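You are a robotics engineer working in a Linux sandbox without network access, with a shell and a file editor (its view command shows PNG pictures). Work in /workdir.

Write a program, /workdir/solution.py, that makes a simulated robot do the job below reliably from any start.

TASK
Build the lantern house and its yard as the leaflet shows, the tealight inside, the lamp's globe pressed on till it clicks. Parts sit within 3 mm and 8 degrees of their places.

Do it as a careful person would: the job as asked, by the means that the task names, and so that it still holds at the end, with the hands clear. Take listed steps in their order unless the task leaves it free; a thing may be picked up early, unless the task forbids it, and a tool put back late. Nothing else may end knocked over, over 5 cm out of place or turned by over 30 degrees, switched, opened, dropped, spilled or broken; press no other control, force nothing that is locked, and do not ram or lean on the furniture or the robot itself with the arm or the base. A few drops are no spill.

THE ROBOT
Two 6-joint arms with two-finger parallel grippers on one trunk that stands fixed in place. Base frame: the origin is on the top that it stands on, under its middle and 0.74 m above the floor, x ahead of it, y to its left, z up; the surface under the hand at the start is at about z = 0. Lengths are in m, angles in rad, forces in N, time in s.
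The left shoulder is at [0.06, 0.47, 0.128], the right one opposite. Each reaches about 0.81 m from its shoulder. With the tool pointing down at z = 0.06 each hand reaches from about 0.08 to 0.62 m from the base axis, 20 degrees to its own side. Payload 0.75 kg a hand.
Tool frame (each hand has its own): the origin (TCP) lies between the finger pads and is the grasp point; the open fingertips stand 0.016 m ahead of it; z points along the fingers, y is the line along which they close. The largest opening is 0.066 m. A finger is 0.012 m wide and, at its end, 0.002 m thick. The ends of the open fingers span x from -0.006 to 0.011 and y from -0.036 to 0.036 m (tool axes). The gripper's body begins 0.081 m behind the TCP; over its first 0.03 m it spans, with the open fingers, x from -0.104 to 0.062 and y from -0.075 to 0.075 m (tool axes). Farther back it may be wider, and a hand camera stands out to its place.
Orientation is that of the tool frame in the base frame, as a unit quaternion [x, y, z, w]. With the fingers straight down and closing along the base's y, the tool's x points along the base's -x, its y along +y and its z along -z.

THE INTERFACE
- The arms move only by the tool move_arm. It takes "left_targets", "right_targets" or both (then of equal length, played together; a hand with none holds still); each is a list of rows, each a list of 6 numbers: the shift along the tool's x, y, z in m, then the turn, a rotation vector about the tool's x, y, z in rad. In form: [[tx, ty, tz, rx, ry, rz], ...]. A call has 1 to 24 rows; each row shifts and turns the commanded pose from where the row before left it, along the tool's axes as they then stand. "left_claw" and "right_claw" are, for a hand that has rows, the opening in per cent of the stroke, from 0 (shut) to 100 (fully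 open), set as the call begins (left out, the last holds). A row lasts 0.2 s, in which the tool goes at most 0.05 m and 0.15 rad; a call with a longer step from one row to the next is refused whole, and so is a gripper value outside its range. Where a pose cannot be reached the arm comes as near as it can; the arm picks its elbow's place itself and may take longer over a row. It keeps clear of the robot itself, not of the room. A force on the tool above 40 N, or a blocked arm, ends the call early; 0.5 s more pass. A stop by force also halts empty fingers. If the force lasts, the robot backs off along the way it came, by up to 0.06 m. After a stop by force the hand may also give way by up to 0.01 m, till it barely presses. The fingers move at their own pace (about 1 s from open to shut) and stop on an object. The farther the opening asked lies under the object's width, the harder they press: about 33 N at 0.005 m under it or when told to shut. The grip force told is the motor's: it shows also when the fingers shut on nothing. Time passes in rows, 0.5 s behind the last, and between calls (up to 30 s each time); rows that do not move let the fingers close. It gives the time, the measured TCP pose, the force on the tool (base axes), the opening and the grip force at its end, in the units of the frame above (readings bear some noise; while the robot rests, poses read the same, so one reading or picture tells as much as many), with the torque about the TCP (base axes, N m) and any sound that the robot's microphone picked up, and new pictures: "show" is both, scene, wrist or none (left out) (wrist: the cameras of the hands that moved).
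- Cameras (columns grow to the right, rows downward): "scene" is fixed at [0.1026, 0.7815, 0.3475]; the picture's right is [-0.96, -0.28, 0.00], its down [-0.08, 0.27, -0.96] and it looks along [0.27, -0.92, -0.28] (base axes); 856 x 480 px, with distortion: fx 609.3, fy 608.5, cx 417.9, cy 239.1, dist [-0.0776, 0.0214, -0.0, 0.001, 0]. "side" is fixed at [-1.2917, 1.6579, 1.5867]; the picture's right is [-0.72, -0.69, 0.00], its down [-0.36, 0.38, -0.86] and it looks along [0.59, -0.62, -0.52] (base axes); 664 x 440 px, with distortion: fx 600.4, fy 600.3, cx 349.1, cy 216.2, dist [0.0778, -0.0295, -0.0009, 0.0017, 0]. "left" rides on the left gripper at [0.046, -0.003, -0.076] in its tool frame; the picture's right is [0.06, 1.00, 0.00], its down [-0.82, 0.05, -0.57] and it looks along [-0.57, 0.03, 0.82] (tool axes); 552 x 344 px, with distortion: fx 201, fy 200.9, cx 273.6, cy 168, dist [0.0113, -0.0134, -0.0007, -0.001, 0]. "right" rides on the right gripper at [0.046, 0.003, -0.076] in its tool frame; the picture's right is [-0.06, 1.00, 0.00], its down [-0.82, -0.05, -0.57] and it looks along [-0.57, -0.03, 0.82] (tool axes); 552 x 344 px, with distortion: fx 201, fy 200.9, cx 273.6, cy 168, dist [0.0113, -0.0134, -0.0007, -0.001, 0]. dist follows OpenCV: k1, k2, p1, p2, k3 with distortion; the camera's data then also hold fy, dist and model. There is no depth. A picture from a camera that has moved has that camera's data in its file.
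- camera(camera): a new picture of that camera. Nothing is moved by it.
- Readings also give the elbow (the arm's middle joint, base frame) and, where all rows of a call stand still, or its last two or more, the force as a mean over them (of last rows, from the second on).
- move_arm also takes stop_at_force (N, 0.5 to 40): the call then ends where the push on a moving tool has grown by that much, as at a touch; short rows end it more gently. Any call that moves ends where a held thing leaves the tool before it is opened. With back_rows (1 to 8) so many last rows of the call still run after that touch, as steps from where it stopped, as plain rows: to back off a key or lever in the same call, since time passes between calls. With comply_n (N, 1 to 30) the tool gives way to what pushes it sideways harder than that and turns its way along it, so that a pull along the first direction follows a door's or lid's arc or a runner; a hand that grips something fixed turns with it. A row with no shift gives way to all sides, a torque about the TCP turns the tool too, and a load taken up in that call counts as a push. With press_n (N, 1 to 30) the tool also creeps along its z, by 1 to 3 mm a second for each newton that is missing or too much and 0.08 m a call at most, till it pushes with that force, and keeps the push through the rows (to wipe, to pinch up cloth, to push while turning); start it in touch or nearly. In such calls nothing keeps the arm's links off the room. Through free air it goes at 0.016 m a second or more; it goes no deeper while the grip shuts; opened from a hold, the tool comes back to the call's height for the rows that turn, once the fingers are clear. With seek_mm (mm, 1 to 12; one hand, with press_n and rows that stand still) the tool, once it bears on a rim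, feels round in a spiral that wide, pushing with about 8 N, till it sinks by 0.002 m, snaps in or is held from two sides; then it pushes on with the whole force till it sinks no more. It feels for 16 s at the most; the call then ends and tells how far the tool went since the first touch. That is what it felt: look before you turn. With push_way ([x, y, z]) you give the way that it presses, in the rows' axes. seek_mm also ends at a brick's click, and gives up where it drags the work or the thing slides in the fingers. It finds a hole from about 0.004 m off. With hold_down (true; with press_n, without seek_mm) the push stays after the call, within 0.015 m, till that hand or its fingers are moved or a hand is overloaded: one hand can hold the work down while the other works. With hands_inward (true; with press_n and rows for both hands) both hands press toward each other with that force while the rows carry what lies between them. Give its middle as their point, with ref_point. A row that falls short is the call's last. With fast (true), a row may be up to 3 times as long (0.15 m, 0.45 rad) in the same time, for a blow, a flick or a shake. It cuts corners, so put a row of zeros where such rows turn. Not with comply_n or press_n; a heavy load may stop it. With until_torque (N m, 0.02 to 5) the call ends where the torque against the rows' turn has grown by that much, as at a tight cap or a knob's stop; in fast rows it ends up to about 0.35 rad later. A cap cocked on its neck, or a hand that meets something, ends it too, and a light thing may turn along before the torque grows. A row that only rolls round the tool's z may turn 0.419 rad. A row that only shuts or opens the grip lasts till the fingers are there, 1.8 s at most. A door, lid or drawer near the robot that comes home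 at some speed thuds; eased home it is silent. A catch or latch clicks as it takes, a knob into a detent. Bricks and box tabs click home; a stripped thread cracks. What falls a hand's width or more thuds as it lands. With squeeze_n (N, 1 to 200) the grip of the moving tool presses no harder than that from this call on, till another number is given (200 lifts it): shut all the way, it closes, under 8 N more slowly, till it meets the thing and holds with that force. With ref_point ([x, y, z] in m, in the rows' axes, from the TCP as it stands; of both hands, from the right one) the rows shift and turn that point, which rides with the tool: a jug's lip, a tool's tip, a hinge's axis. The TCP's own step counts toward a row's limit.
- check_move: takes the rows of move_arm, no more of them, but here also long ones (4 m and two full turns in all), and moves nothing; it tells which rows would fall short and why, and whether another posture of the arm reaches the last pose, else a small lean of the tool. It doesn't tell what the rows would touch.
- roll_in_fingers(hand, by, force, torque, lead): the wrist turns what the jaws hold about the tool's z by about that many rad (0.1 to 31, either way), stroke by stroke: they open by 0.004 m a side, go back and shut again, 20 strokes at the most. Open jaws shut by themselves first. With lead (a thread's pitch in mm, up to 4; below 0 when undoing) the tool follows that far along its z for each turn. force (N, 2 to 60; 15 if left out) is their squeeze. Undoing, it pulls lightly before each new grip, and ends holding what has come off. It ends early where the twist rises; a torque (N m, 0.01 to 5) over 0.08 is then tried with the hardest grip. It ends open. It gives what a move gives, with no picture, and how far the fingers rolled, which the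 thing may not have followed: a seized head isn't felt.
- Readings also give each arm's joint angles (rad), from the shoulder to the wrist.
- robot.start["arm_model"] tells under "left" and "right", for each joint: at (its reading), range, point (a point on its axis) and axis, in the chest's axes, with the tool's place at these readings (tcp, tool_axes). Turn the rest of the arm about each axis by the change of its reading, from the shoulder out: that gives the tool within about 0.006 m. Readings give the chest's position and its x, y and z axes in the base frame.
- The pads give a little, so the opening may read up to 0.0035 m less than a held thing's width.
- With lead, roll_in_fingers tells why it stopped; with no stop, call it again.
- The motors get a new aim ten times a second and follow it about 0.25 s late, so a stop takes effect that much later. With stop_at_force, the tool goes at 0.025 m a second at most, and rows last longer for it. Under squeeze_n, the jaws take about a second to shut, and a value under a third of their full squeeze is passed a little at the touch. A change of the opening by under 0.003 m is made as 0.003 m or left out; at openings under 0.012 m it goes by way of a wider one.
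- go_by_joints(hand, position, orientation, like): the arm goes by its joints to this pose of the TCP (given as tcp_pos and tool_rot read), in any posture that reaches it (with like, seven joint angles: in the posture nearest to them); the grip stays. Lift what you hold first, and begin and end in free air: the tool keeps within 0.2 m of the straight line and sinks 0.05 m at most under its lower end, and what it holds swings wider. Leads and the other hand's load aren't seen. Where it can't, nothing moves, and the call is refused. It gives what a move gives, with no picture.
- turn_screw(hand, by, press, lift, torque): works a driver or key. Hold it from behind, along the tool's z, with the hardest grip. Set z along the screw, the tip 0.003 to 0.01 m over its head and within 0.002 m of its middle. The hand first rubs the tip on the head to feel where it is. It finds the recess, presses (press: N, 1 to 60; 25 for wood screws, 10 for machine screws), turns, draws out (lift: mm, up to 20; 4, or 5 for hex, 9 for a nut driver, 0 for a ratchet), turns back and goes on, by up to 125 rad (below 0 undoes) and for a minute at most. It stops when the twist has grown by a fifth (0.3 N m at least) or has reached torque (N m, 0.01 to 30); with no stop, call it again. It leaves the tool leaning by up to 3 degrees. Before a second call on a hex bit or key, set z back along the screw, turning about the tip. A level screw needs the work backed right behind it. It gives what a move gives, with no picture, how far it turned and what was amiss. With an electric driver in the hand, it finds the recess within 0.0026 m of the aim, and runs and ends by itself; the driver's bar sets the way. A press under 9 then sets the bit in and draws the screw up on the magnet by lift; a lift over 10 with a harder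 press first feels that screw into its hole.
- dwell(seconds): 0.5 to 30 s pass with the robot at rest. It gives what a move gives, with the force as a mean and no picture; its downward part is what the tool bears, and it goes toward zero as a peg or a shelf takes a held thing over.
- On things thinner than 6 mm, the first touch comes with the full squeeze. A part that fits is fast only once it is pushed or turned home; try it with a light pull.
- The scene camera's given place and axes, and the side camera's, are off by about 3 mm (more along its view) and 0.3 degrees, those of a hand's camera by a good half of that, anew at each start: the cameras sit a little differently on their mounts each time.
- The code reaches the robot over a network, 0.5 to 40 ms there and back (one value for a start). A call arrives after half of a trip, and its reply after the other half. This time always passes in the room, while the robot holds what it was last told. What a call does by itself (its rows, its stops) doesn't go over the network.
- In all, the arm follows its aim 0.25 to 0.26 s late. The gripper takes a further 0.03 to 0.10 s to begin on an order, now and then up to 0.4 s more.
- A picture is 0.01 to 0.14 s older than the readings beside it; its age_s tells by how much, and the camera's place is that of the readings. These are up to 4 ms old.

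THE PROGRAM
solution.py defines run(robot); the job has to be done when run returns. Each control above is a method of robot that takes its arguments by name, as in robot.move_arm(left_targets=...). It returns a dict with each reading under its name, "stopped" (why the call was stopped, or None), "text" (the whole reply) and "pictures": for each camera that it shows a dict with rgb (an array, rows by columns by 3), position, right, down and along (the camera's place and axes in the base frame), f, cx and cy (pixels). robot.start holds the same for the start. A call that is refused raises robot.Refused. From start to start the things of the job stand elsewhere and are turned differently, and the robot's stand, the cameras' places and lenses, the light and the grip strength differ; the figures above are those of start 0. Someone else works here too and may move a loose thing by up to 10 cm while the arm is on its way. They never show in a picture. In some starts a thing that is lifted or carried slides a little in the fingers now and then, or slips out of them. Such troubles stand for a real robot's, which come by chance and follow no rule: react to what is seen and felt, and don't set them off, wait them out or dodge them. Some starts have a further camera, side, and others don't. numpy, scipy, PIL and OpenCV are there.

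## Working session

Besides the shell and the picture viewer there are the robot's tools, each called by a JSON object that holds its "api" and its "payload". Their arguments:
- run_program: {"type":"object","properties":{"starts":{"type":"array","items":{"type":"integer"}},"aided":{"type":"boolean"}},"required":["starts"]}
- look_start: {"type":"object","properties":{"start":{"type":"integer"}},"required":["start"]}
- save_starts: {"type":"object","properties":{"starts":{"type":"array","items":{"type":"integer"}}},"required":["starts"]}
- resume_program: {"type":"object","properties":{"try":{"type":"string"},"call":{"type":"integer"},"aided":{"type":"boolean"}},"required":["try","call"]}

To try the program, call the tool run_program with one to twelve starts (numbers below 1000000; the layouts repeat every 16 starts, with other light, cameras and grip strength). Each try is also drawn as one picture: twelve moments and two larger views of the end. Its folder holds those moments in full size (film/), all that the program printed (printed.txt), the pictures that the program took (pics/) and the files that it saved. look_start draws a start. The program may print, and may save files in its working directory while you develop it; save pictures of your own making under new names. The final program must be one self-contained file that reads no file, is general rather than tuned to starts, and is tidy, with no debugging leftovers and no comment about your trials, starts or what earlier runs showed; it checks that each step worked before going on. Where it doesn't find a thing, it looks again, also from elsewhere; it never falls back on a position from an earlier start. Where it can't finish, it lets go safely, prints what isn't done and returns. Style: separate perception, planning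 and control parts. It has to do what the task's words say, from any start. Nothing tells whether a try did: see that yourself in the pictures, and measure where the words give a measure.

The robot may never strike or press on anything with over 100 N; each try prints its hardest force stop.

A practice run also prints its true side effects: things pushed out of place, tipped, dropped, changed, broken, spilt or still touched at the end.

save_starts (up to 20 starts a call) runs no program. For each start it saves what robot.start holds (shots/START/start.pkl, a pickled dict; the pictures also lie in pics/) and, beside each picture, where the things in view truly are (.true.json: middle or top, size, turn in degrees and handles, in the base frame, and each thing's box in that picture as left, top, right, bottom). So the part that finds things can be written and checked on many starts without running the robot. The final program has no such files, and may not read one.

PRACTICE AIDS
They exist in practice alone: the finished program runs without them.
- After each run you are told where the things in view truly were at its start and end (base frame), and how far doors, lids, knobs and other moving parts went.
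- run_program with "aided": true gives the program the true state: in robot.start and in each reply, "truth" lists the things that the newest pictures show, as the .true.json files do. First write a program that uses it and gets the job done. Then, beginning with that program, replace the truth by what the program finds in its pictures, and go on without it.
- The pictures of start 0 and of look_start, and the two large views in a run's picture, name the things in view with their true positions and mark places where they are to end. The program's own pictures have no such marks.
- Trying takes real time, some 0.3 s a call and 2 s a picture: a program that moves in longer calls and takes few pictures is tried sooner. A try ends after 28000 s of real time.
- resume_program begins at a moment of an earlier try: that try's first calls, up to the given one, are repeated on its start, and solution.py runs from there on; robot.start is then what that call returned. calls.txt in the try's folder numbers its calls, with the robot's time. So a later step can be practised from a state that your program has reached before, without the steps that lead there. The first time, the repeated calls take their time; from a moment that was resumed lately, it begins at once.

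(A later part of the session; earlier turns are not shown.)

```bash
cd /workdir; ls; ls dev | head -100; wc -l dev/p*.py; cat whole.py; cat dev/build.py
```

```text
dev
dev_old1
dev_old2
nt.sh
pics
runs
shots
solution.py
start0
v
whole.py
P.json
W.pkl
__pycache__
ba.py
build.py
cam.py
chain.py
chk2.pkl
devlog.py
e1.py
e2.py
e3.py
ed.py
ends.py
gmodel.py
hook.py
jl.py
jl2.py
jl3.py
jl4.py
kin.py
old
ov.py
ov2.py
p10_scout.py
p11_job.py
p1_geometry.py
p2_models.py
p3_vision.py
p4_kinematics.py
p5_world.py
p6_finding.py
p7_planning.py
p8_grips.py
p9_control.py
plot.py
sh2.py
sheet.py
slides.py
stub.py
t1.py
t10.py
t11.py
t12.py
t13.py
t14.py
t15.py
t16.py
t17.py
t18.py
t19.py
t2.py
t20.py
t21.py
t22.py
t23.py
t3.py
t4.py
t5.py
t6.py
t7.py
t8.py
t9.py
viz.py
vw.py
x_check.py
x_sync.py
xlib.py
   185 dev/p10_scout.py
   328 dev/p11_job.py
   264 dev/p1_geometry.py
   127 dev/p2_models.py
   247 dev/p3_vision.py
   156 dev/p4_kinematics.py
   275 dev/p5_world.py
   230 dev/p6_finding.py
   261 dev/p7_planning.py
   276 dev/p8_grips.py
   141 dev/p9_control.py
    17 dev/plot.py
  2507 total
import sys; sys.path.insert(0,'/workdir/dev')
from p11_job import *
"""joins the modules into one self-contained file"""
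import re,sys,glob
files=sorted(glob.glob('/workdir/dev/p[0-9]*_*.py'),key=lambda f:int(re.search(r'/p(\d+)_',f).group(1)))
out=[]
for i,f in enumerate(files):
    s=open(f).read()
    if i: s=s.split('#--\n',1)[1]
    out.append('\n'.join(l for l in s.split('\n') if not l.rstrip().endswith('#dbg')).strip('\n'))
text='\n\n\n'.join(out)+'\n'
open(sys.argv[1] if len(sys.argv)>1 else '/workdir/solution.py','w').write(text)
compile(text,'solution','exec'); print(len(text.split('\n')),'lines')
```

```bash
cd /workdir; cat dev/p1_geometry.py dev/p2_models.py
```

```text
from itertools import islice, product

import numpy as np
import cv2
from scipy.spatial import ConvexHull, cKDTree
from scipy.spatial.transform import Rotation
from devlog import note, keep, extra, vec, Logged, checkpoint, restore  #dbg

# =====================================================================================
# Geometry: poses are 4 x 4 matrices, lengths are millimetres
# =====================================================================================

X, Y, Z = np.eye(3)


def unit(v):
    v = np.asarray(v, float)
    return v / np.maximum(np.linalg.norm(v, axis=-1, keepdims=True), 1e-12)


def pose(position=(0, 0, 0), rotation=None):
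    out = np.eye(4)
    out[:3, 3] = position
    if rotation is not None:
        out[:3, :3] = rotation
    return out


def shift(x=0.0, y=0.0, z=0.0):
    return pose((x, y, z))


def turn(axis, degrees):
    return pose(rotation=cv2.Rodrigues(unit(axis) * np.radians(degrees))[0])


def inverse(a):
    return pose(-a[:3, :3].T @ a[:3, 3], a[:3, :3].T)


def apply(a, points):
    return np.asarray(points, float) @ a[:3, :3].T + a[:3, 3]


def placed_points(poses, points):
    """The points as each of many poses carries them."""
    poses = poses.astype(np.float32)
    return points.astype(np.float32) @ np.swapaxes(poses[..., :3, :3], -1, -2) + poses[..., None, :3, 3]


def from_vector(v):
    """Pose from a shift and a rotation vector."""
    return pose(v[:3], cv2.Rodrigues(np.array(v[3:], float))[0])


def to_vector(a):
    return np.r_[a[:3, 3], Rotation.from_matrix(a[:3, :3]).as_rotvec()]


def angle_between(a, b):
    return float(np.degrees(np.arctan2(np.linalg.norm(np.cross(a, b)), np.dot(a, b))))


def skew(v):
    return np.array([[0, -v[2], v[1]], [v[2], 0, -v[0]], [-v[1], v[0], 0.0]])


def adjoint(a):
    """Carries a small (shift, turn) given in the frame a into the frame that a is given in."""
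    r = a[:3, :3]
    return np.block([[r, skew(a[:3, 3]) @ r], [np.zeros((3, 3)), r]])


# =====================================================================================
# Shapes: solids of flat faces, with points along their edges for finding them in pictures
# =====================================================================================

COLOURS = {
    "unknown": (130, 120, 110), "table": (167, 143, 102), "mat": (88, 100, 98), "edge": (46, 34, 25),
    "snow": (204, 206, 204), "post": (160, 160, 157), "groove": (68, 68, 66), "path": (137, 131, 121),
    "wood": (156, 139, 110), "shade": (90, 82, 65), "rim": (80, 73, 57), "hole": (45, 39, 30),
    "brass": (160, 130, 58), "red": (98, 33, 33), "frame": (145, 143, 138), "door": (28, 50, 30),
    "fir": (30, 56, 39), "fence": (112, 101, 81), "burnt": (47, 37, 32), "iron": (36, 37, 38),
    "globe": (196, 180, 120), "socket": (72, 56, 20), "brick": (100, 52, 39), "peg": (125, 100, 65),
    "flame": (168, 128, 60), "wax": (135, 133, 124), "cup": (204, 206, 204), "hand": (31, 31, 30), "arm": (31, 31, 30),
}
MATERIAL = {name: i for i, name in enumerate(COLOURS)}
PALETTE = np.array(list(COLOURS.values()), float)


class Solid:
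    """Convex four-sided faces, and edges given by their ends and the normals of the faces beside them."""

    def __init__(self, quads, normals, materials, edges):
        self.quads = np.array(quads, float)
        self.normals = np.array(normals, float)
        self.materials = np.array([MATERIAL[m] for m in materials])
        self.edges = np.array(edges, float).reshape(-1, 4, 3)

    def moved(self, by):
        self.quads = apply(by, self.quads)
        self.normals = self.normals @ by[:3, :3].T
        self.edges = np.concatenate([apply(by, self.edges[:, :2]), self.edges[:, 2:] @ by[:3, :3].T], axis=1)
        return self


def trapezoids(loops):
    """Cuts the area inside closed outlines into trapezoids."""
    sides = [(a, b) if a[1] < b[1] else (b, a) for loop in loops for a, b in zip(loop, np.roll(loop, -1, 0))]
    levels = np.unique(np.round(np.concatenate(loops)[:, 1], 6))
    out = []
    for low, high in zip(levels, levels[1:]):
        cuts = sorted((np.interp([low, high], (a[1], b[1]), (a[0], b[0])) for a, b in sides
                       if a[1] < (low + high) / 2 < b[1]), key=sum)
        out += [[(p[0], low), (q[0], low), (q[1], high), (p[1], high)] for p, q in zip(cuts[::2], cuts[1::2])]
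    return np.array(out)


def prism(outline, low, high, face, side=None, holes=()):
    """An outline in the xy plane drawn out along z."""
    loops = [np.array(loop, float) for loop in (outline, *holes)]
    quads, normals, materials, edges = [], [], [], []
    for z, normal in ((low, -Z), (high, Z)):
        for piece in trapezoids(loops):
            quads.append(np.c_[piece, [z] * 4])
            normals.append(normal)
            materials.append(face)
    for k, loop in enumerate(loops):
        following = np.roll(loop, -1, 0)
        way = np.sign(np.sum(loop[:, 0] * following[:, 1] - loop[:, 1] * following[:, 0])) * (-1 if k else 1)
        outward = unit(np.cross(np.c_[following - loop, np.zeros(len(loop))], Z)) * way
        for a, b, n, before in zip(loop, following, outward, np.roll(outward, 1, 0)):
            corners = [(*a, low), (*b, low), (*b, high), (*a, high)]
            quads.append(corners)
            normals.append(n)
            materials.append(side or face)
            edges += [(corners[0], corners[1], n, -Z), (corners[3], corners[2], n, Z),
                      (corners[0], corners[3], n, before)]
    return Solid(quads, normals, materials, edges)


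def patch(outline, z, material):
    """A flat mark that faces up."""
    loop = np.array(outline, float)
    pieces = trapezoids([loop])
    edges = [((*a, z), (*b, z), Z, Z) for a, b in zip(loop, np.roll(loop, -1, 0))]
    quads = [np.c_[piece, [z + 0.02] * 4] for piece in pieces]
    return Solid(quads, [Z] * len(quads), [material] * len(quads), edges)


def lathe(profile, materials, facets=24):
    """A profile of (radius, z), listed upward along the outside, turned about z."""
    profile = np.array(profile, float)
    materials = [materials] * len(profile) if isinstance(materials, str) else materials
    around = np.arange(facets + 1) * 2 * np.pi / facets
    grow = 2 / (1 + np.cos(np.pi / facets))
    rings = np.array([np.c_[grow * r * np.cos(around), grow * r * np.sin(around), [z] * len(around)]
                      for r, z in profile])
    slope = unit(np.diff(profile, axis=0))
    middle = around[:-1] + np.pi / facets
    outward = np.array([np.c_[dz * np.cos(middle), dz * np.sin(middle), [-dr] * facets] for dr, dz in slope])
    quads, normals, names, edges = [], [], [], []
    for i in range(len(slope)):
        for j in range(facets):
            quads.append((rings[i, j], rings[i, j + 1], rings[i + 1, j + 1], rings[i + 1, j]))
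            normals.append(outward[i, j])
            names.append(materials[i])
            if abs(slope[i, 1]) > 0.05:
                edges.append((rings[i, j], rings[i + 1, j], outward[i, j], outward[i, j - 1]))
            if profile[i, 0] > 0:
                edges.append((rings[i, j], rings[i, j + 1], outward[i, j], outward[max(i - 1, 0), j]))
    return Solid(quads, normals, names, edges)


def loft(low, high, material):
    """A convex solid between two outlines in space with as many corners, four at the ends."""
    low, high = np.array(low, float), np.array(high, float)
    quads = np.array([low, high, *[(low[i - 1], low[i], high[i], high[i - 1]) for i in range(4)]])
    normals = unit(np.cross(quads[:, 2] - quads[:, 0], quads[:, 3] - quads[:, 1]))
    normals *= np.sign(np.einsum("ij,ij->i", normals, quads.mean(1) - quads.mean((0, 1))))[:, None]
    edges = []
    for i in range(4):
        side = normals[2 + i]
        edges += [(low[i - 1], low[i], side, normals[0]), (high[i - 1], high[i], side, normals[1]),
                  (low[i], high[i], side, normals[2 + (i + 1) % 4])]
    return Solid(quads, normals, [material] * 6, edges)


def rectangle(x, y, length, width):
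    return [(x + a * length / 2, y + b * width / 2) for a, b in ((-1, -1), (1, -1), (1, 1), (-1, 1))]


def arc(x, y, radius, start=0.0, end=360.0, steps=16):
    a = np.radians(np.linspace(start, end, steps + 1))[:steps + (abs(end - start) < 360)]
    return list(zip(x + radius * np.cos(a), y + radius * np.sin(a)))


def block(x, y, length, width, low, high, face, side=None):
    return prism(rectangle(x, y, length, width), low, high, face, side)


def mirrored(half):
    return [*half, *[(-x, z) for x, z in reversed(half) if x > 0]]


UPRIGHT = turn(X, 90)


def board(outline, thickness, face, side=None, holes=()):
    """An upright flat part: its outline lies in the xz plane."""
    return prism(outline, -thickness / 2, thickness / 2, face, side, holes).moved(UPRIGHT)


class Shape:
    """Solids that move as one."""

    def __init__(self, solids, spacing=1.5):
        self.solids = solids
        self.boxes = np.array([(s.quads.min((0, 1)) - 0.1, s.quads.max((0, 1)) + 0.1) for s in solids])
        self.edges = np.concatenate([s.edges for s in solids])
        lengths = np.linalg.norm(self.edges[:, 1] - self.edges[:, 0], axis=1)
        counts = np.where(lengths > 1e-6, np.maximum(1, np.round(lengths / spacing)), 0).astype(int)
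        self.edge_of = np.repeat(np.arange(len(counts)), counts)
        self.share = np.concatenate([(np.arange(n) + 0.5) / n for n in counts if n])
        start, end, self.normal_a, self.normal_b = self.edges[self.edge_of].transpose(1, 0, 2)
        self.points = start + self.share[:, None] * (end - start)
        self.tangents = unit(end - start)
        self.steps = (lengths / np.maximum(counts, 1))[self.edge_of]
        self.rank = np.arange(len(self.points)) * 0.618034 % 1

    def cast(self, origin, rays):
        """How far each ray runs till it meets the shape, and the material and normal there."""
        depth = np.full(len(rays), np.inf)
        material = np.zeros(len(rays), int)
        normal = np.zeros((len(rays), 3))
        with np.errstate(divide="ignore", invalid="ignore"):
            slowness = 1 / rays
            whole = np.array([self.boxes[:, 0].min(0), self.boxes[:, 1].max(0)])
            near = np.flatnonzero(self._crosses(whole - origin, slowness))
            for solid, box in zip(self.solids, self.boxes) if len(near) else ():
                chosen = near[self._crosses(box - origin, slowness[near])]
                if not len(chosen):
                    continue
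                corners = solid.quads - origin
                height = np.einsum("ij,ij->i", corners[:, 0], solid.normals)
                facing = np.flatnonzero(height < 0)
                if not len(facing):
                    continue
                walls = np.cross(corners[facing], corners[facing][:, (1, 2, 3, 0)]).transpose(1, 2, 0)
                sides = rays[chosen] @ walls
                inside = (sides.min(0) >= -1e-7) | (sides.max(0) <= 1e-7)
                reach = height[facing] / (rays[chosen] @ solid.normals[facing].T)
                reach = np.where(inside & (reach > 0), reach, np.inf)
                first = reach.argmin(1)
                reach = reach[np.arange(len(chosen)), first]
                nearer = reach < depth[chosen]
                hit, face = chosen[nearer], facing[first[nearer]]
                depth[hit], material[hit], normal[hit] = reach[nearer], solid.materials[face], solid.normals[face]
        return depth, material, normal

    @staticmethod
    def _crosses(box, slowness):
        a, b = box[0] * slowness, box[1] * slowness
        return np.maximum(a, b).min(1) > np.maximum(np.minimum(a, b).max(1), 0)
from p1_geometry import *
#--
# =====================================================================================
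# The kit. Its frame lies on the table under the base plate's middle, x away from the path.
# =====================================================================================

MAT_TOP, HOLDER_TOP, PLATE_TOP = 9.0, 21.0, 25.0
MAT_EXTENT = ((-223.0, 107.0), (-400.0, 400.0))
SLOT_DEPTH, WALL_HEIGHT, HOUSE_X = 11.0, 64.0, 32.0
FIR_SLOTS = ((45, 95), (45, -95), (-40, -95))
FENCE_SLOTS = ((-24, 116, 0), (-70, 34, 90), (-70, 92, 90))
LAMP_HOLE = (-58, -32)
GLOBE_RADIUS, GLOBE_FLAT = 10.5, 8.4
ALONG_Y = turn(Z, 90)


def wall_solids(width, windows):
    solids = [board(rectangle(0, WALL_HEIGHT / 2, width, WALL_HEIGHT), 5, "red")]
    for face in (UPRIGHT, turn(Z, 180) @ UPRIGHT):
        solids += [patch(rectangle(x, 37.8, 20.3, 24.7), 2.5, "frame").moved(face) for x in windows]
        for radius, lift, colour in () if windows else ((13.1, 2.5, "frame"), (10.6, 2.53, "door")):
            solids.append(patch([(-radius, 1), (radius, 1), *arc(0, 32.7, radius, 0, 180, 8)], lift, colour).moved(face))
    return solids


def fence_solids():
    top = [(k * 10.5 + dx, z) for k in (2, 1, 0, -1, -2) for dx, z in ((3, 33), (3, 36.7), (0, 42), (-3, 36.7), (-3, 33))]
    gaps = [rectangle(k * 10.5, 23, 4.5, 10) for k in (-1.5, -0.5, 0.5, 1.5)]
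    foot = [(-24, 11), (-15, 11), (-15, 2.3), (-13.7, 0), (13.7, 0), (15, 2.3), (15, 11), (24, 11)]
    return [board(foot + top[1:-1], 4, "fence", "burnt", gaps)]


def tabbed_fir_solids():
    half = [(8, 11), (8, 17), (26, 17), (14, 41), (21, 41), (9, 63), (15, 63), (4.2, 85), (2.3, 82.6), (2.3, 47)]
    return [board(mirrored(half), 4, "fir"), board(mirrored([(6.7, 0), (8, 2.3), (8, 11)]), 4, "fence")]


def pointed_fir_solids():
    half = [(2.3, 36), (2.3, 2.4), (3.8, 0), (8, 0), (8, 6), (26, 6), (14, 30), (21, 30), (9, 52), (15, 52), (1.5, 80)]
    return [board(mirrored(half), 4, "fir")]


def lamp_solids():
    return [lathe([(0, 0), (1.7, 0), (3, 2), (3, 11), (7.5, 11), (7.5, 19.5), (4.1, 28), (4.1, 72.5), (7.5, 72.5),
                   (7.5, 74.7), (2.7, 74.7), (2.7, 81), (1.2, 83), (0, 83)], "iron", 16)]


def globe_solids():
    slope = np.linspace(-np.arcsin(GLOBE_FLAT / GLOBE_RADIUS), np.pi / 2, 11)
    profile = [(0, -1), (2.9, -1), (2.9, -GLOBE_FLAT), *zip(GLOBE_RADIUS * np.cos(slope), GLOBE_RADIUS * np.sin(slope))]
    return [lathe(profile, ["socket"] * 2 + ["globe"] * 12)]


def tealight_solids():
    profile = [(0, 0), (18.5, 0), (18.5, 17.3), (2.2, 17.3), (4.2, 22), (3.2, 28.5), (0.3, 35)]
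    return [lathe(profile, ["cup", "wax", "cup"] + ["flame"] * 3, 32)]


def chimney_solids():
    profile = [(0, 6), (3.3, 6), (3.3, 0), (8, 0), (8, 21.6), (9.3, 21.6), (9.3, 26.5), (3.2, 26.5), (3.2, 21), (0, 21)]
    return [lathe(profile, ["hole", "hole", "brick", "brick", "snow", "snow", "snow", "hole", "hole"])]


def roof_solids():
    section = mirrored([(0, 38), (44.5, 4.5), (47.1, 7.8), (6.5, 39.4), (6.5, 53.2)])
    return [board(section, 108, "snow").moved(ALONG_Y),
            board([(-41, 7), (41, 7), (0, 38)], 98.6, "red").moved(ALONG_Y),
            block(0, 0, 73, 46.5, 0, 7, "fence"), block(0, 0, 63.5, 57, 0, 7, "fence"),
            lathe([(2.9, 53.2), (2.9, 64), (1, 66), (0, 66)], "peg", 12).moved(shift(34))]


def plate_solids():
    corners = [(74.5, 119.5), (-74.5, 119.5), (-74.5, -119.5), (74.5, -119.5)]
    outline = [p for k, (x, y) in enumerate(corners) for p in arc(x, y, 10.5, 90 * k, 90 * k + 90, 4)]
    solids = [prism(outline, MAT_TOP - PLATE_TOP, 0, "snow", "rim"), patch(arc(*LAMP_HOLE, 3.25), 0, "hole"),
              patch(rectangle(-45, 0, 74.2, 24.2), 0, "path"),
              lathe([(22.1, 0), (22.1, 4.8), (19, 4.8), (19, 0)], "brass").moved(shift(HOUSE_X))]
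    solids += [patch(rectangle(x, y, 4.6, 16.6), 0, "hole") for x, y in FIR_SLOTS]
    solids += [patch(rectangle(0, 0, 30.6, 4.6), 0, "hole").moved(shift(x, y) @ turn(Z, a)) for x, y, a in FENCE_SLOTS]
    for a, b in ((1, 1), (1, -1), (-1, 1), (-1, -1)):
        post = shift(HOUSE_X + 32 * a, 40 * b)
        solids.append(block(0, 0, 15, 15, 0, WALL_HEIGHT, "snow", "post").moved(post))
        solids += [patch(rectangle(0, 31, 5.7, 62), 7.5, "groove").moved(post @ turn(Z, facing) @ UPRIGHT)
                   for facing in (90 - 90 * b, -90 * a)]
    return [solid.moved(shift(z=PLATE_TOP)) for solid in solids]


def holder_solids():
    sizes = [(-158 + 68 * i, 320, 18, length) for i, length in enumerate((92, 92, 75, 75))] + [(-168, -260, 24, 24)]
    for i in range(3):
        sizes += [(-158 + 68 * i, 210, 18, 50), (-88 + 68 * i, -215, 18, 40), (-88 + 68 * i, -320, 18, 66)]
    cleats = [(a * 90.5, 0, 9.1, 49) for a in (-1, 1)] + [(0, a * 135.5, 49, 9.1) for a in (-1, 1)]
    return ([block(*size, MAT_TOP, HOLDER_TOP, "wood", "shade") for size in sizes]
            + [block(*size, MAT_TOP, 15.5, "wood", "shade") for size in cleats])


FIXTURES = {
    "table": Shape([patch(rectangle(-170, 0, 700, 1200), 0, "table")], 1e3),
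    "mat": Shape([block(-58, 0, 329.5, 799.3, 0, MAT_TOP, "mat", "edge")], 3),
    "holders": Shape(holder_solids()),
    "plate": Shape(plate_solids()),
}

# =====================================================================================
# The gripper, in its tool frame
# =====================================================================================


def finger_section(z, side=1):
    """The corners of a shut finger's cross-section at this z."""
    share = (FINGERTIP - z) / 62.4
    low, high, inner, outer = -1.5 - 22.3 * share, 8.6 + 12.9 * share, 6.17 * share, 1.84 + 25.2 * share
    return [(low, side * inner, z), (high, side * inner, z), (high, side * outer, z), (low, side * outer, z)]


FINGERTIP, FULL_OPENING = 16.0, 66.0
FINGERS = {side: Shape([loft(finger_section(-43, side), finger_section(FINGERTIP, side), "hand")], 1.0)
           for side in (1, -1)}
KNUCKLES = {side: Shape([block(0, side * 16.5, 52, 23, -61, -43, "arm"),
                         block(0, side * 16.5, 40, 24, -73, -61, "arm")], 1e3) for side in (1, -1)}
HAND_BLOCKS = ((0, 0, 56, 148, -97, -73), (-81, 0, 56, 48, -136, -83), (-38, 0, 30, 30, -132, -97),
               (46, 0, 32, 30, -106, -77), (0, 0, 50, 62, -225, -97))
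HAND_BODY = Shape([block(*size, "arm") for size in HAND_BLOCKS], 1e3)
LINK = Shape([block(0, 0, 75, 90, -35, 335, "arm")], 1e3)
ARM_BASE = Shape([prism(arc(0, 0, 107, 22.5, 382.5, 8), -128, -108, "arm"),
                  lathe([(0, -108), (66, -108), (66, 30), (0, 30)], "arm", 12)], 1e3)
TRUNK = Shape([lathe([(0, 0), (48, 0), (48, 70), (25, 110), (25, 400), (0, 400)], "arm", 8)], 1e3)
```

```bash
cd /workdir; cat dev/p3_vision.py dev/p4_kinematics.py
```

```text
from p2_models import *
#--
# =====================================================================================
# Perception: matching the shapes' edges to a picture
# =====================================================================================

GAMMA = 2.2
EDGE_NOISE = 0.7
PALE = [MATERIAL[name] for name in ("wax", "cup", "snow", "post")]
FICKLE = [MATERIAL[name] for name in ("unknown", "globe")]


class Picture:
    """A camera's picture and lens. The camera's frame is x right, y down, z along its view."""

    def __init__(self, data):
        self.rgb = np.asarray(data["rgb"], np.float32)
        self.light = 255 * (self.rgb / 255) ** GAMMA
        self.height, self.width = self.rgb.shape[:2]
        self.f = float(data["f"])
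        self.lens = np.array([[self.f, 0, data["cx"]], [0, data.get("fy", self.f), data["cy"]], [0, 0, 1]])
        self.distortion = np.array(data.get("dist", np.zeros(5)), float)
        axes = np.array([data["right"], data["down"], data["along"]], float).T
        self.told = pose(np.array(data["position"]) * 1000, Rotation.from_matrix(axes).as_matrix())
        corners = self.flat([(0, 0), (self.width, 0), (0, self.height), (self.width, self.height)])
        self.extent = np.abs(corners).max(0) * 1.05

    def pixels(self, flat):
        """Pixel places of points given on the plane z = 1."""
        k1, k2, p1, p2, k3 = self.distortion
        x, y = flat[..., 0], flat[..., 1]
        r = x * x + y * y
        scale = 1 + r * (k1 + r * (k2 + r * k3))
        u = x * scale + 2 * p1 * x * y + p2 * (r + 2 * x * x)
        v = y * scale + p1 * (r + 2 * y * y) + 2 * p2 * x * y
        return np.stack([u * self.lens[0, 0] + self.lens[0, 2], v * self.lens[1, 1] + self.lens[1, 2]], -1)

    def flat(self, pixels):
        points = np.array(pixels, float).reshape(-1, 1, 2)
        stop = (cv2.TERM_CRITERIA_COUNT, 15, 0)
        return cv2.undistortPointsIter(points, self.lens, self.distortion, None, None, stop).reshape(-1, 2)

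    def holds(self, points, margin=4):
        """Which points, given in the camera's frame, lie within the picture."""
        flat = points[:, :2] / np.maximum(points[:, 2:], 1e-6)
        ahead = (points[:, 2] > 20) & (np.abs(flat) < self.extent).all(1)
        u, v = self.pixels(np.where(ahead[:, None], flat, 0)).T
        return ahead & (u > margin) & (u < self.width - 1 - margin) & (v > margin) & (v < self.height - 1 - margin)

    def sample(self, image, flat):
        at = self.pixels(flat).astype(np.float32).reshape(len(flat), -1, 2)
        values = cv2.remap(image, at, None, cv2.INTER_LINEAR, borderMode=cv2.BORDER_REPLICATE)
        return values.reshape(*flat.shape[:-1], -1)


def cast(scene, flat):
    """What the rays through these points meet. A scene maps names to a shape and its pose in the camera's frame."""
    rays = np.c_[flat, np.ones(len(flat))]
    depth = np.full(len(rays), np.inf)
    material = np.zeros(len(rays), int)
    owner = np.full(len(rays), -1)
    normal = np.zeros((len(rays), 3))
    for i, (shape, place) in enumerate(scene.values()):
        d, m, n = shape.cast(inverse(place)[:3, 3], rays @ place[:3, :3])
        nearer = d < depth
        depth[nearer], material[nearer], owner[nearer] = d[nearer], m[nearer], i
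        normal[nearer] = n[nearer] @ place[:3, :3].T
    return depth, material, owner, normal


def edge_points(picture, scene, names, gap=3.5, blind=()):
    """Points on the named shapes' visible edges, about `gap` pixels apart, where the material changes."""
    order = list(scene)
    parts = []
    for name in names:
        shape, place = scene[name]
        sight = inverse(place)[:3, 3] - shape.points
        a = np.einsum("ij,ij->i", sight, shape.normal_a) > 0
        b = np.einsum("ij,ij->i", sight, shape.normal_b) > 0
        bend = np.einsum("ij,ij->i", shape.normal_a, shape.normal_b)
        index = np.flatnonzero((a != b) | (a & b & ((bend < 0.85) | (bend > 0.9999))))
        points = apply(place, shape.points[index])
        inside = picture.holds(points)
        index, points = index[inside], points[inside]
        flat = points[:, :2] / points[:, 2:]
        tangent = shape.tangents[index] @ place[:3, :3].T
        run = (tangent[:, :2] - flat * tangent[:, 2:]) / points[:, 2:]
        length = np.linalg.norm(run, axis=1) * shape.steps[index] * picture.f
        keep = shape.rank[index] < length / gap
        across = unit(run[keep])[:, ::-1] * (1, -1)
        parts.append((np.full(keep.sum(), order.index(name)), shape.points[index[keep]], points[keep, 2], flat[keep], across))
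    owner, local, depth, flat, across = (np.concatenate(column) for column in zip(*parts))
    seen = cast(scene, flat)[0] > depth - 1.0
    owner, local, depth, flat, across = (a[seen] for a in (owner, local, depth, flat, across))
    offsets = np.array([-3.0, -0.8, 0.8, 3.0])[:, None, None] / picture.f
    far, material, beside = (a.reshape(4, -1) for a in cast(scene, (flat + offsets * across).reshape(-1, 2))[:3])
    robot = np.isin(material, [MATERIAL[name] for name in blind])
    contrast = PALETTE[material[2]] - PALETTE[material[1]]
    faint = np.isin(material[1:3], PALE).all(0) & np.isin(material[1:3], PALE[:2]).any(0) & (material[1] != material[2])
    contrast[faint] = 30
    keep = np.linalg.norm(contrast, axis=1) > 45
    keep &= ~(robot & (far < depth + 4)).any(0)
    keep &= (beside[1] == owner) | (beside[2] == owner)
    lone = (material[0] == material[1]) & (material[2] == material[3])
    vague = faint | (robot | np.isin(material, FICKLE))[1:3].any(0)
    found = dict(owner=owner, local=local, contrast=contrast, lone=lone, vague=vague, across=across)
    return {key: value[keep] for key, value in found.items()}


def find_edges(picture, flat, edges, reach, step=0.5):
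    """For each edge point, how many pixels off the nearest fitting edge lies, and how clear it is."""
    offsets = np.arange(-reach - 3.5, reach + 3.5 + step / 2, step)
    across = edges["across"][:, None] / picture.f
    line = flat[:, None] + offsets[None, :, None] * across
    along = across[..., ::-1] * (1, -1)
    light = sum(picture.sample(picture.light, line + k * along) for k in (-1, 0, 1)) / 3
    colours = 255 * (light / 255) ** (1 / GAMMA)
    change, offsets = colours[:, 4:] - colours[:, :-4], offsets[2:-2]
    size = np.linalg.norm(edges["contrast"], axis=1)[:, None]
    strength = np.einsum("ijk,ik->ij", change, edges["contrast"]) / size
    whole = np.linalg.norm(change, axis=2)
    strength = np.where(edges["vague"][:, None], whole, np.where(strength > 0.6 * whole, strength, 0.3 * whole))
    strength /= size
    before, middle, after = strength[:, 3:-5], strength[:, 4:-4], strength[:, 5:-3]
    peaks = (middle >= before) & (middle > after) & (middle > 0.12)
    merit = np.where(peaks, np.minimum(middle, 0.6) * np.exp(-0.7 * (offsets[4:-4] / reach) ** 2), 0)
    rows, best = np.arange(len(flat)), merit.argmax(1) + 4
    # The lens blurs light, not grey levels: the edge lies where the light changes fastest.
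    rise = light[:, 4:] - light[:, :-4]
    rise = np.einsum("ijk,ik->ij", rise, rise[rows, best])
    near = best[:, None] + np.arange(-2, 3)
    top = near[rows, rise[rows[:, None], near].argmax(1)]
    a, b, c = (rise[rows, top + k] for k in (-1, 0, 1))
    off = offsets[top] + step * np.clip(0.5 * (a - c) / np.minimum(a - 2 * b + c, -1e-6), -0.5, 0.5)
    return off, np.where(merit.max(1) > 0, np.clip(strength[rows, best] / 0.35, 0, 1), 0)


class Fit:
    """Moves the named shapes as one till their edges lie on those of one or more pictures.

    A view is a picture, a scene and the pose, in that camera's frame, of the frame in which
    the motion is reckoned. `spread` is the covariance of that motion before looking.
    """

    def __init__(self, views, names, spread, blind=("hand", "arm"), gap=3.5):
        self.views, self.names, self.blind, self.gap = views, names, blind, gap
        self.prior = np.linalg.inv(spread)
        self.spread = spread
        self.motion = np.eye(4)
        self.match, self.count, self.expected = 0.0, 0, 0

    def scene(self, view, motion=None):
        _, scene, frame = view
        change = frame @ (self.motion if motion is None else motion) @ inverse(frame)
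        return {name: (shape, change @ place if name in self.names else place)
                for name, (shape, place) in scene.items()}

    def _edges(self, gap):
        """Per view: the picture, the frame, the edge points and where they lie in that frame, unmoved."""
        out = []
        for view in self.views:
            picture, scene, frame = view
            edges = edge_points(picture, self.scene(view), [n for n in self.names if n in scene], gap, self.blind)
            places = np.array([inverse(frame) @ place for _, place in scene.values()])[edges["owner"]]
            if len(places):
                points = np.einsum("nij,nj->ni", places[:, :3, :3], edges["local"]) + places[:, :3, 3]
                out.append((picture, frame, edges, points))
        return out

    def _scores(self, seen, motions, blur):
        """How well each of many motions fits, at a given sharpness."""
        turns = Rotation.from_rotvec(motions[:, 3:]).as_matrix()
        total, count = np.zeros(len(motions)), 1e-6
        for picture, frame, edges, points in seen:
            rotations = (frame[:3, :3] @ turns).astype(np.float32)
            moved = points.astype(np.float32) @ rotations.transpose(0, 2, 1)
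            moved += apply(frame, motions[:, :3])[:, None].astype(np.float32)
            flat = np.clip(moved[..., :2] / np.maximum(moved[..., 2:], 1), -picture.extent, picture.extent)
            at = picture.pixels(flat).astype(np.float32)
            soft = cv2.GaussianBlur(picture.rgb, (0, 0), blur)
            across = (edges["across"] * (1 + blur)).astype(np.float32)
            ahead, behind = (cv2.remap(soft, at + k * across, None, cv2.INTER_NEAREST,
                                       borderMode=cv2.BORDER_REPLICATE) for k in (1, -1))
            change = ahead - behind
            size = np.linalg.norm(edges["contrast"], axis=1)
            strength = np.einsum("hnk,nk->hn", change, (edges["contrast"] / size[:, None]).astype(np.float32))
            whole = np.sqrt(np.einsum("hnk,hnk->hn", change, change))
            strength = np.where(edges["vague"], 0.5 * whole, 2 * strength - whole)
            total += np.clip(strength / size, -0.1, 0.5).sum(1)
            count += len(points)
        return total / count

    def search(self, tries=1200, blurs=(4.0, 2.5, 1.5, 1.0)):
        """Coarse to fine, tries many motions out of the prior and keeps the best."""
        seen = self._edges(2 * self.gap)
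        if not seen:
            return self
        rng = np.random.default_rng(0)
        root = np.linalg.cholesky(self.spread)
        sway = sum(self._slopes(p, f, e, x)[1].T @ self._slopes(p, f, e, x)[1] for p, f, e, x in seen)
        sway /= sum(len(x) for *_, x in seen)
        motions = np.r_[[to_vector(self.motion)], rng.normal(size=(tries, 6)) @ root.T]
        for blur in blurs:
            jitter = np.linalg.cholesky(np.linalg.inv(2 * self.prior + 4 * sway / blur ** 2))
            for _ in range(2):
                cost = 0.002 * np.einsum("hi,ij,hj->h", motions, self.prior, motions)
                best = motions[np.argsort(cost - self._scores(seen, motions, blur))[:12]]
                motions = np.r_[best, np.repeat(best, 25, 0) + rng.normal(size=(300, 6)) @ jitter.T]
        self.motion = from_vector(motions[0])
        return self

    def _slopes(self, picture, frame, edges, points):
        """Where the points show, and how many pixels they go across their edges for a small motion."""
        place = frame @ self.motion
        seen = apply(place, points)
        flat = seen[:, :2] / seen[:, 2:]
        across = edges["across"]
        pull = np.c_[across, -np.einsum("ij,ij->i", across, flat)] * picture.f / seen[:, 2:] @ place[:3, :3]
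        return flat, np.c_[pull, np.cross(points, pull)]

    def support(self):
        """How much speaks for the motion found: edges met, less edges missed and how unlikely it is."""
        motion = to_vector(self.motion)
        return self.count - 0.3 * (self.expected - self.count) - 2 * motion @ self.prior @ motion

    def refine(self, reaches=(5.0, 3.0, 2.0)):
        """Robust least squares on the nearest edges."""
        for reach in reaches:
            slopes, offs, weights = [np.zeros((0, 6))], [[]], [[]]
            for picture, frame, edges, points in self._edges(self.gap):
                flat, slope = self._slopes(picture, frame, edges, points)
                off, clear = find_edges(picture, flat, edges, reach)
                slopes.append(slope)
                offs.append(off)
                weights.append(clear * np.where(edges["lone"], 1, 0.5) * np.where(edges["vague"], 0.4, 1))
            slope, off, weight = map(np.concatenate, (slopes, offs, weights))
            so_far, step = to_vector(self.motion), np.zeros(6)
            for width in np.geomspace(reach, 0.25 * reach, 6):
                trust = weight / (1 + ((off - slope @ step) / width) ** 2) ** 2
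                information = slope.T @ (slope * trust[:, None]) / EDGE_NOISE ** 2
                pull = slope.T @ (trust * off) / EDGE_NOISE ** 2
                step = np.linalg.solve(information + self.prior, pull - self.prior @ so_far)
            self.motion = self.motion @ from_vector(step)
        self.spread = np.linalg.inv(information + self.prior)
        self.count = int(np.sum((weight > 0) & (np.abs(off - slope @ step) < 0.9)))
        self.expected, self.match = len(off), self.count / max(len(off), 1)
        return self
from p3_vision import *
#--
# =====================================================================================
# Kinematics and their calibration
# =====================================================================================

READ_JOINTS = [0, 1, 3, 4, 5, 6]
JOINT_AXES = np.array([Z, Y, Y, Z, Y, Z])


def about(axis, angle):
    """Rotation matrices about y (1) or z (2), for an array of angles."""
    i, j = (axis + 1) % 3, (axis + 2) % 3
    out = np.zeros((*np.shape(angle), 3, 3))
    out[..., axis, axis] = 1
    out[..., i, i] = out[..., j, j] = np.cos(angle)
    out[..., j, i], out[..., i, j] = np.sin(angle), -np.sin(angle)
    return out


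class Chain:
    """An arm with a waist, a shoulder, an elbow and a spherical wrist, which points up at zero angles."""

    def __init__(self, start, side):
        model = start["arm_model"][side]
        chest = pose(np.array(start["chest position"]) * 1000, np.array(start["chest axes"]).T)
        carry, points, axes = chest, [], []
        for i in READ_JOINTS:
            point, axis = np.array(model["point"][i]) * 1000, np.array(model["axis"][i])
            points.append(apply(carry, point))
            axes.append(carry[:3, :3] @ axis)
            carry = carry @ pose(point) @ turn(axis, -np.degrees(model["at"][i])) @ pose(-point)
        self.signs = np.sign(np.einsum("ij,ij->i", axes, JOINT_AXES))
        self.limits = np.sort(np.array(model["range"])[READ_JOINTS] * self.signs[:, None])
        self.shoulder = points[1]
        self.upper = (points[2] - points[1]) * (1, 0, 1)
        self.forearm = points[4][2] - points[2][2]
        self.hand = apply(carry, np.array(model["tcp"]) * 1000)[2] - points[4][2]
        self.straight = np.arctan2(self.upper[0], self.upper[2])

    def links(self, q):
        """The tool's pose, and a point on each joint's axis and that axis, for an array of postures."""
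        q = np.asarray(q, float)
        rotation, point, points, axes = np.eye(3), self.shoulder + np.zeros((*q.shape[:-1], 3)), [], []
        for i, link in enumerate((0 * Z, self.upper, self.forearm * Z, 0 * Z, 0 * Z, self.hand * Z)):
            rotation = rotation @ about(int(JOINT_AXES[i].argmax()), q[..., i])
            points.append(point)
            axes.append(rotation @ JOINT_AXES[i])
            point = point + rotation @ link
        tool = np.zeros((*q.shape[:-1], 4, 4))
        tool[..., :3, :3], tool[..., :3, 3], tool[..., 3, 3] = rotation, point, 1
        return tool, np.stack(points, -2), np.stack(axes, -2)

    def forward(self, q):
        return self.links(q)[0]

    def solve(self, tool, least_bend=0.18):
        """The posture, with the wrist bent forward, for an array of poses; out of reach, it falls short."""
        wrist = tool[..., :3, 3] - self.hand * tool[..., :3, 2] - self.shoulder
        out, up, upper = np.hypot(wrist[..., 0], wrist[..., 1]), wrist[..., 2], np.linalg.norm(self.upper)
        cosine = (out ** 2 + up ** 2 - upper ** 2 - self.forearm ** 2) / (2 * upper * self.forearm)
        bend = np.arccos(np.clip(cosine, -1, np.cos(least_bend)))
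        waist = np.arctan2(wrist[..., 1], wrist[..., 0])
        shoulder = np.arctan2(out, up) - self.straight - np.arctan2(self.forearm * np.sin(bend),
                                                                    upper + self.forearm * np.cos(bend))
        elbow = bend + self.straight
        rest = np.swapaxes(about(2, waist) @ about(1, shoulder + elbow), -1, -2) @ tool[..., :3, :3]
        return np.stack([waist, shoulder, elbow, np.arctan2(rest[..., 1, 2], rest[..., 0, 2]),
                         np.arccos(np.clip(rest[..., 2, 2], -1, 1)),
                         np.arctan2(rest[..., 2, 1], -rest[..., 2, 0])], -1)

    def loads(self, q):
        """Roughly the torque, in N m, that the arm's weight puts on each joint."""
        tool, points, axes = self.links(q)
        hand = tool[..., :3, 3] + tool[..., :3, :3] @ np.array([-10, 0, -100])
        masses = ((1, 0.8, 0.3 * points[..., 1, :] + 0.7 * points[..., 2, :]),
                  (2, 0.7, 0.45 * points[..., 2, :] + 0.55 * points[..., 4, :]),
                  (4, 0.35, 0.7 * points[..., 4, :] + 0.3 * tool[..., :3, 3]), (5, 0.7, hand))
        torque = sum((np.arange(6) <= last) * np.sum(np.cross(centre[..., None, :] - points, -kg * Z) * axes, -1)
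                     for last, kg, centre in masses)
        return 0.00981 * torque


def spread_of(mm, degrees):
    return np.diag(np.r_[np.broadcast_to(mm, 3), np.radians(np.broadcast_to(degrees, 3))] ** 2.0)


class Calibration:
    """Where an arm truly is in the kit's frame, learnt from where its camera finds itself.

    The unknowns are the pose of the arm's base, each joint's offset and give under load, and
    the camera's pose on the hand.
    """

    NOISE = spread_of(0.3, 0.07)

    def __init__(self, chain, base, mount):
        self.chain, self.first_base, self.first_mount = chain, base, mount
        self.prior = np.diag(np.r_[10, 10, 4, np.radians([0.3, 0.3, 1, 0.6, 0.6, 0.6, 2.2, 2.2, 2.2]),
                                   np.radians([0.01, 0.06, 0.12, 0.35, 0.35, 0.1]),
                                   0.3, 0.3, 0.4, np.radians([0.2] * 3)] ** -2.0)
        self.spread = np.linalg.inv(self.prior)
        self.postures, self.cameras, self.weights = [], [], []
        self._take(np.zeros(24))

    def _take(self, unknowns):
        self.unknowns = unknowns
        pivot = pose(self.chain.shoulder)
        self.base = self.first_base @ pivot @ from_vector(unknowns[:6]) @ inverse(pivot)
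        self.mount = self.first_mount @ from_vector(unknowns[18:])

    def _error(self, q):
        return self.unknowns[6:12] + self.unknowns[12:18] * self.chain.loads(q)

    def links(self, q):
        """The true tool pose and joint places at these readings."""
        tool, points, axes = self.chain.links(q + self._error(q))
        return self.base @ tool, apply(self.base, points), axes @ self.base[:3, :3].T

    def tool(self, q):
        return self.links(q)[0]

    def solve(self, tool):
        """The readings at which the tool truly has these poses."""
        q = self.chain.solve(inverse(self.base) @ tool)
        return q - self._error(q - self.unknowns[6:12])

    def slopes(self, q):
        """The camera's poses, and how each moves in its own frame with the unknowns."""
        tool, points, axes = self.links(q)
        camera = tool @ self.mount
        base_axes = np.broadcast_to(self.base[:3, :3].T, (len(q), 3, 3))
        axes, points = np.concatenate([base_axes, axes], 1), np.concatenate([points[:, :3] * 0 + points[:, :1], points], 1)
        turns = np.concatenate([np.cross(axes, camera[:, None, :3, 3] - points) @ camera[:, :3, :3],
                                axes @ camera[:, :3, :3]], 2)
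        shifts = np.concatenate([base_axes @ camera[:, :3, :3], 0 * base_axes], 2)
        columns = [shifts, turns, turns[:, 3:] * self.chain.loads(q)[..., None], np.tile(np.eye(6), (len(q), 1, 1))]
        return camera, np.concatenate(columns, 1).transpose(0, 2, 1)

    def expect(self, q):
        """The camera's pose at these readings, and its covariance in its own frame."""
        (camera,), (slope,) = self.slopes(q[None])
        return camera, slope @ self.spread @ slope.T + self.NOISE

    def learn(self, q, camera, spread):
        self.postures.append(q)
        self.cameras.append(camera)
        self.weights.append(np.linalg.inv(spread + self.NOISE))
        for _ in range(3):
            expected, slopes = self.slopes(np.array(self.postures))
            apart = np.linalg.inv(expected) @ np.array(self.cameras)
            off = np.c_[apart[:, :3, 3], Rotation.from_matrix(apart[:, :3, :3]).as_rotvec()]
            misfit = np.einsum("ni,nij,nj->n", off, self.weights, off) if _ else np.zeros(len(off))
            weighted = (self.weights / (1 + misfit / 12)[:, None, None]) @ slopes
            self.spread = np.linalg.inv(self.prior + np.einsum("nij,nik->jk", slopes, weighted))
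            self._take(self.unknowns + self.spread @ (np.einsum("nij,ni->j", weighted, off) - self.prior @ self.unknowns))
```

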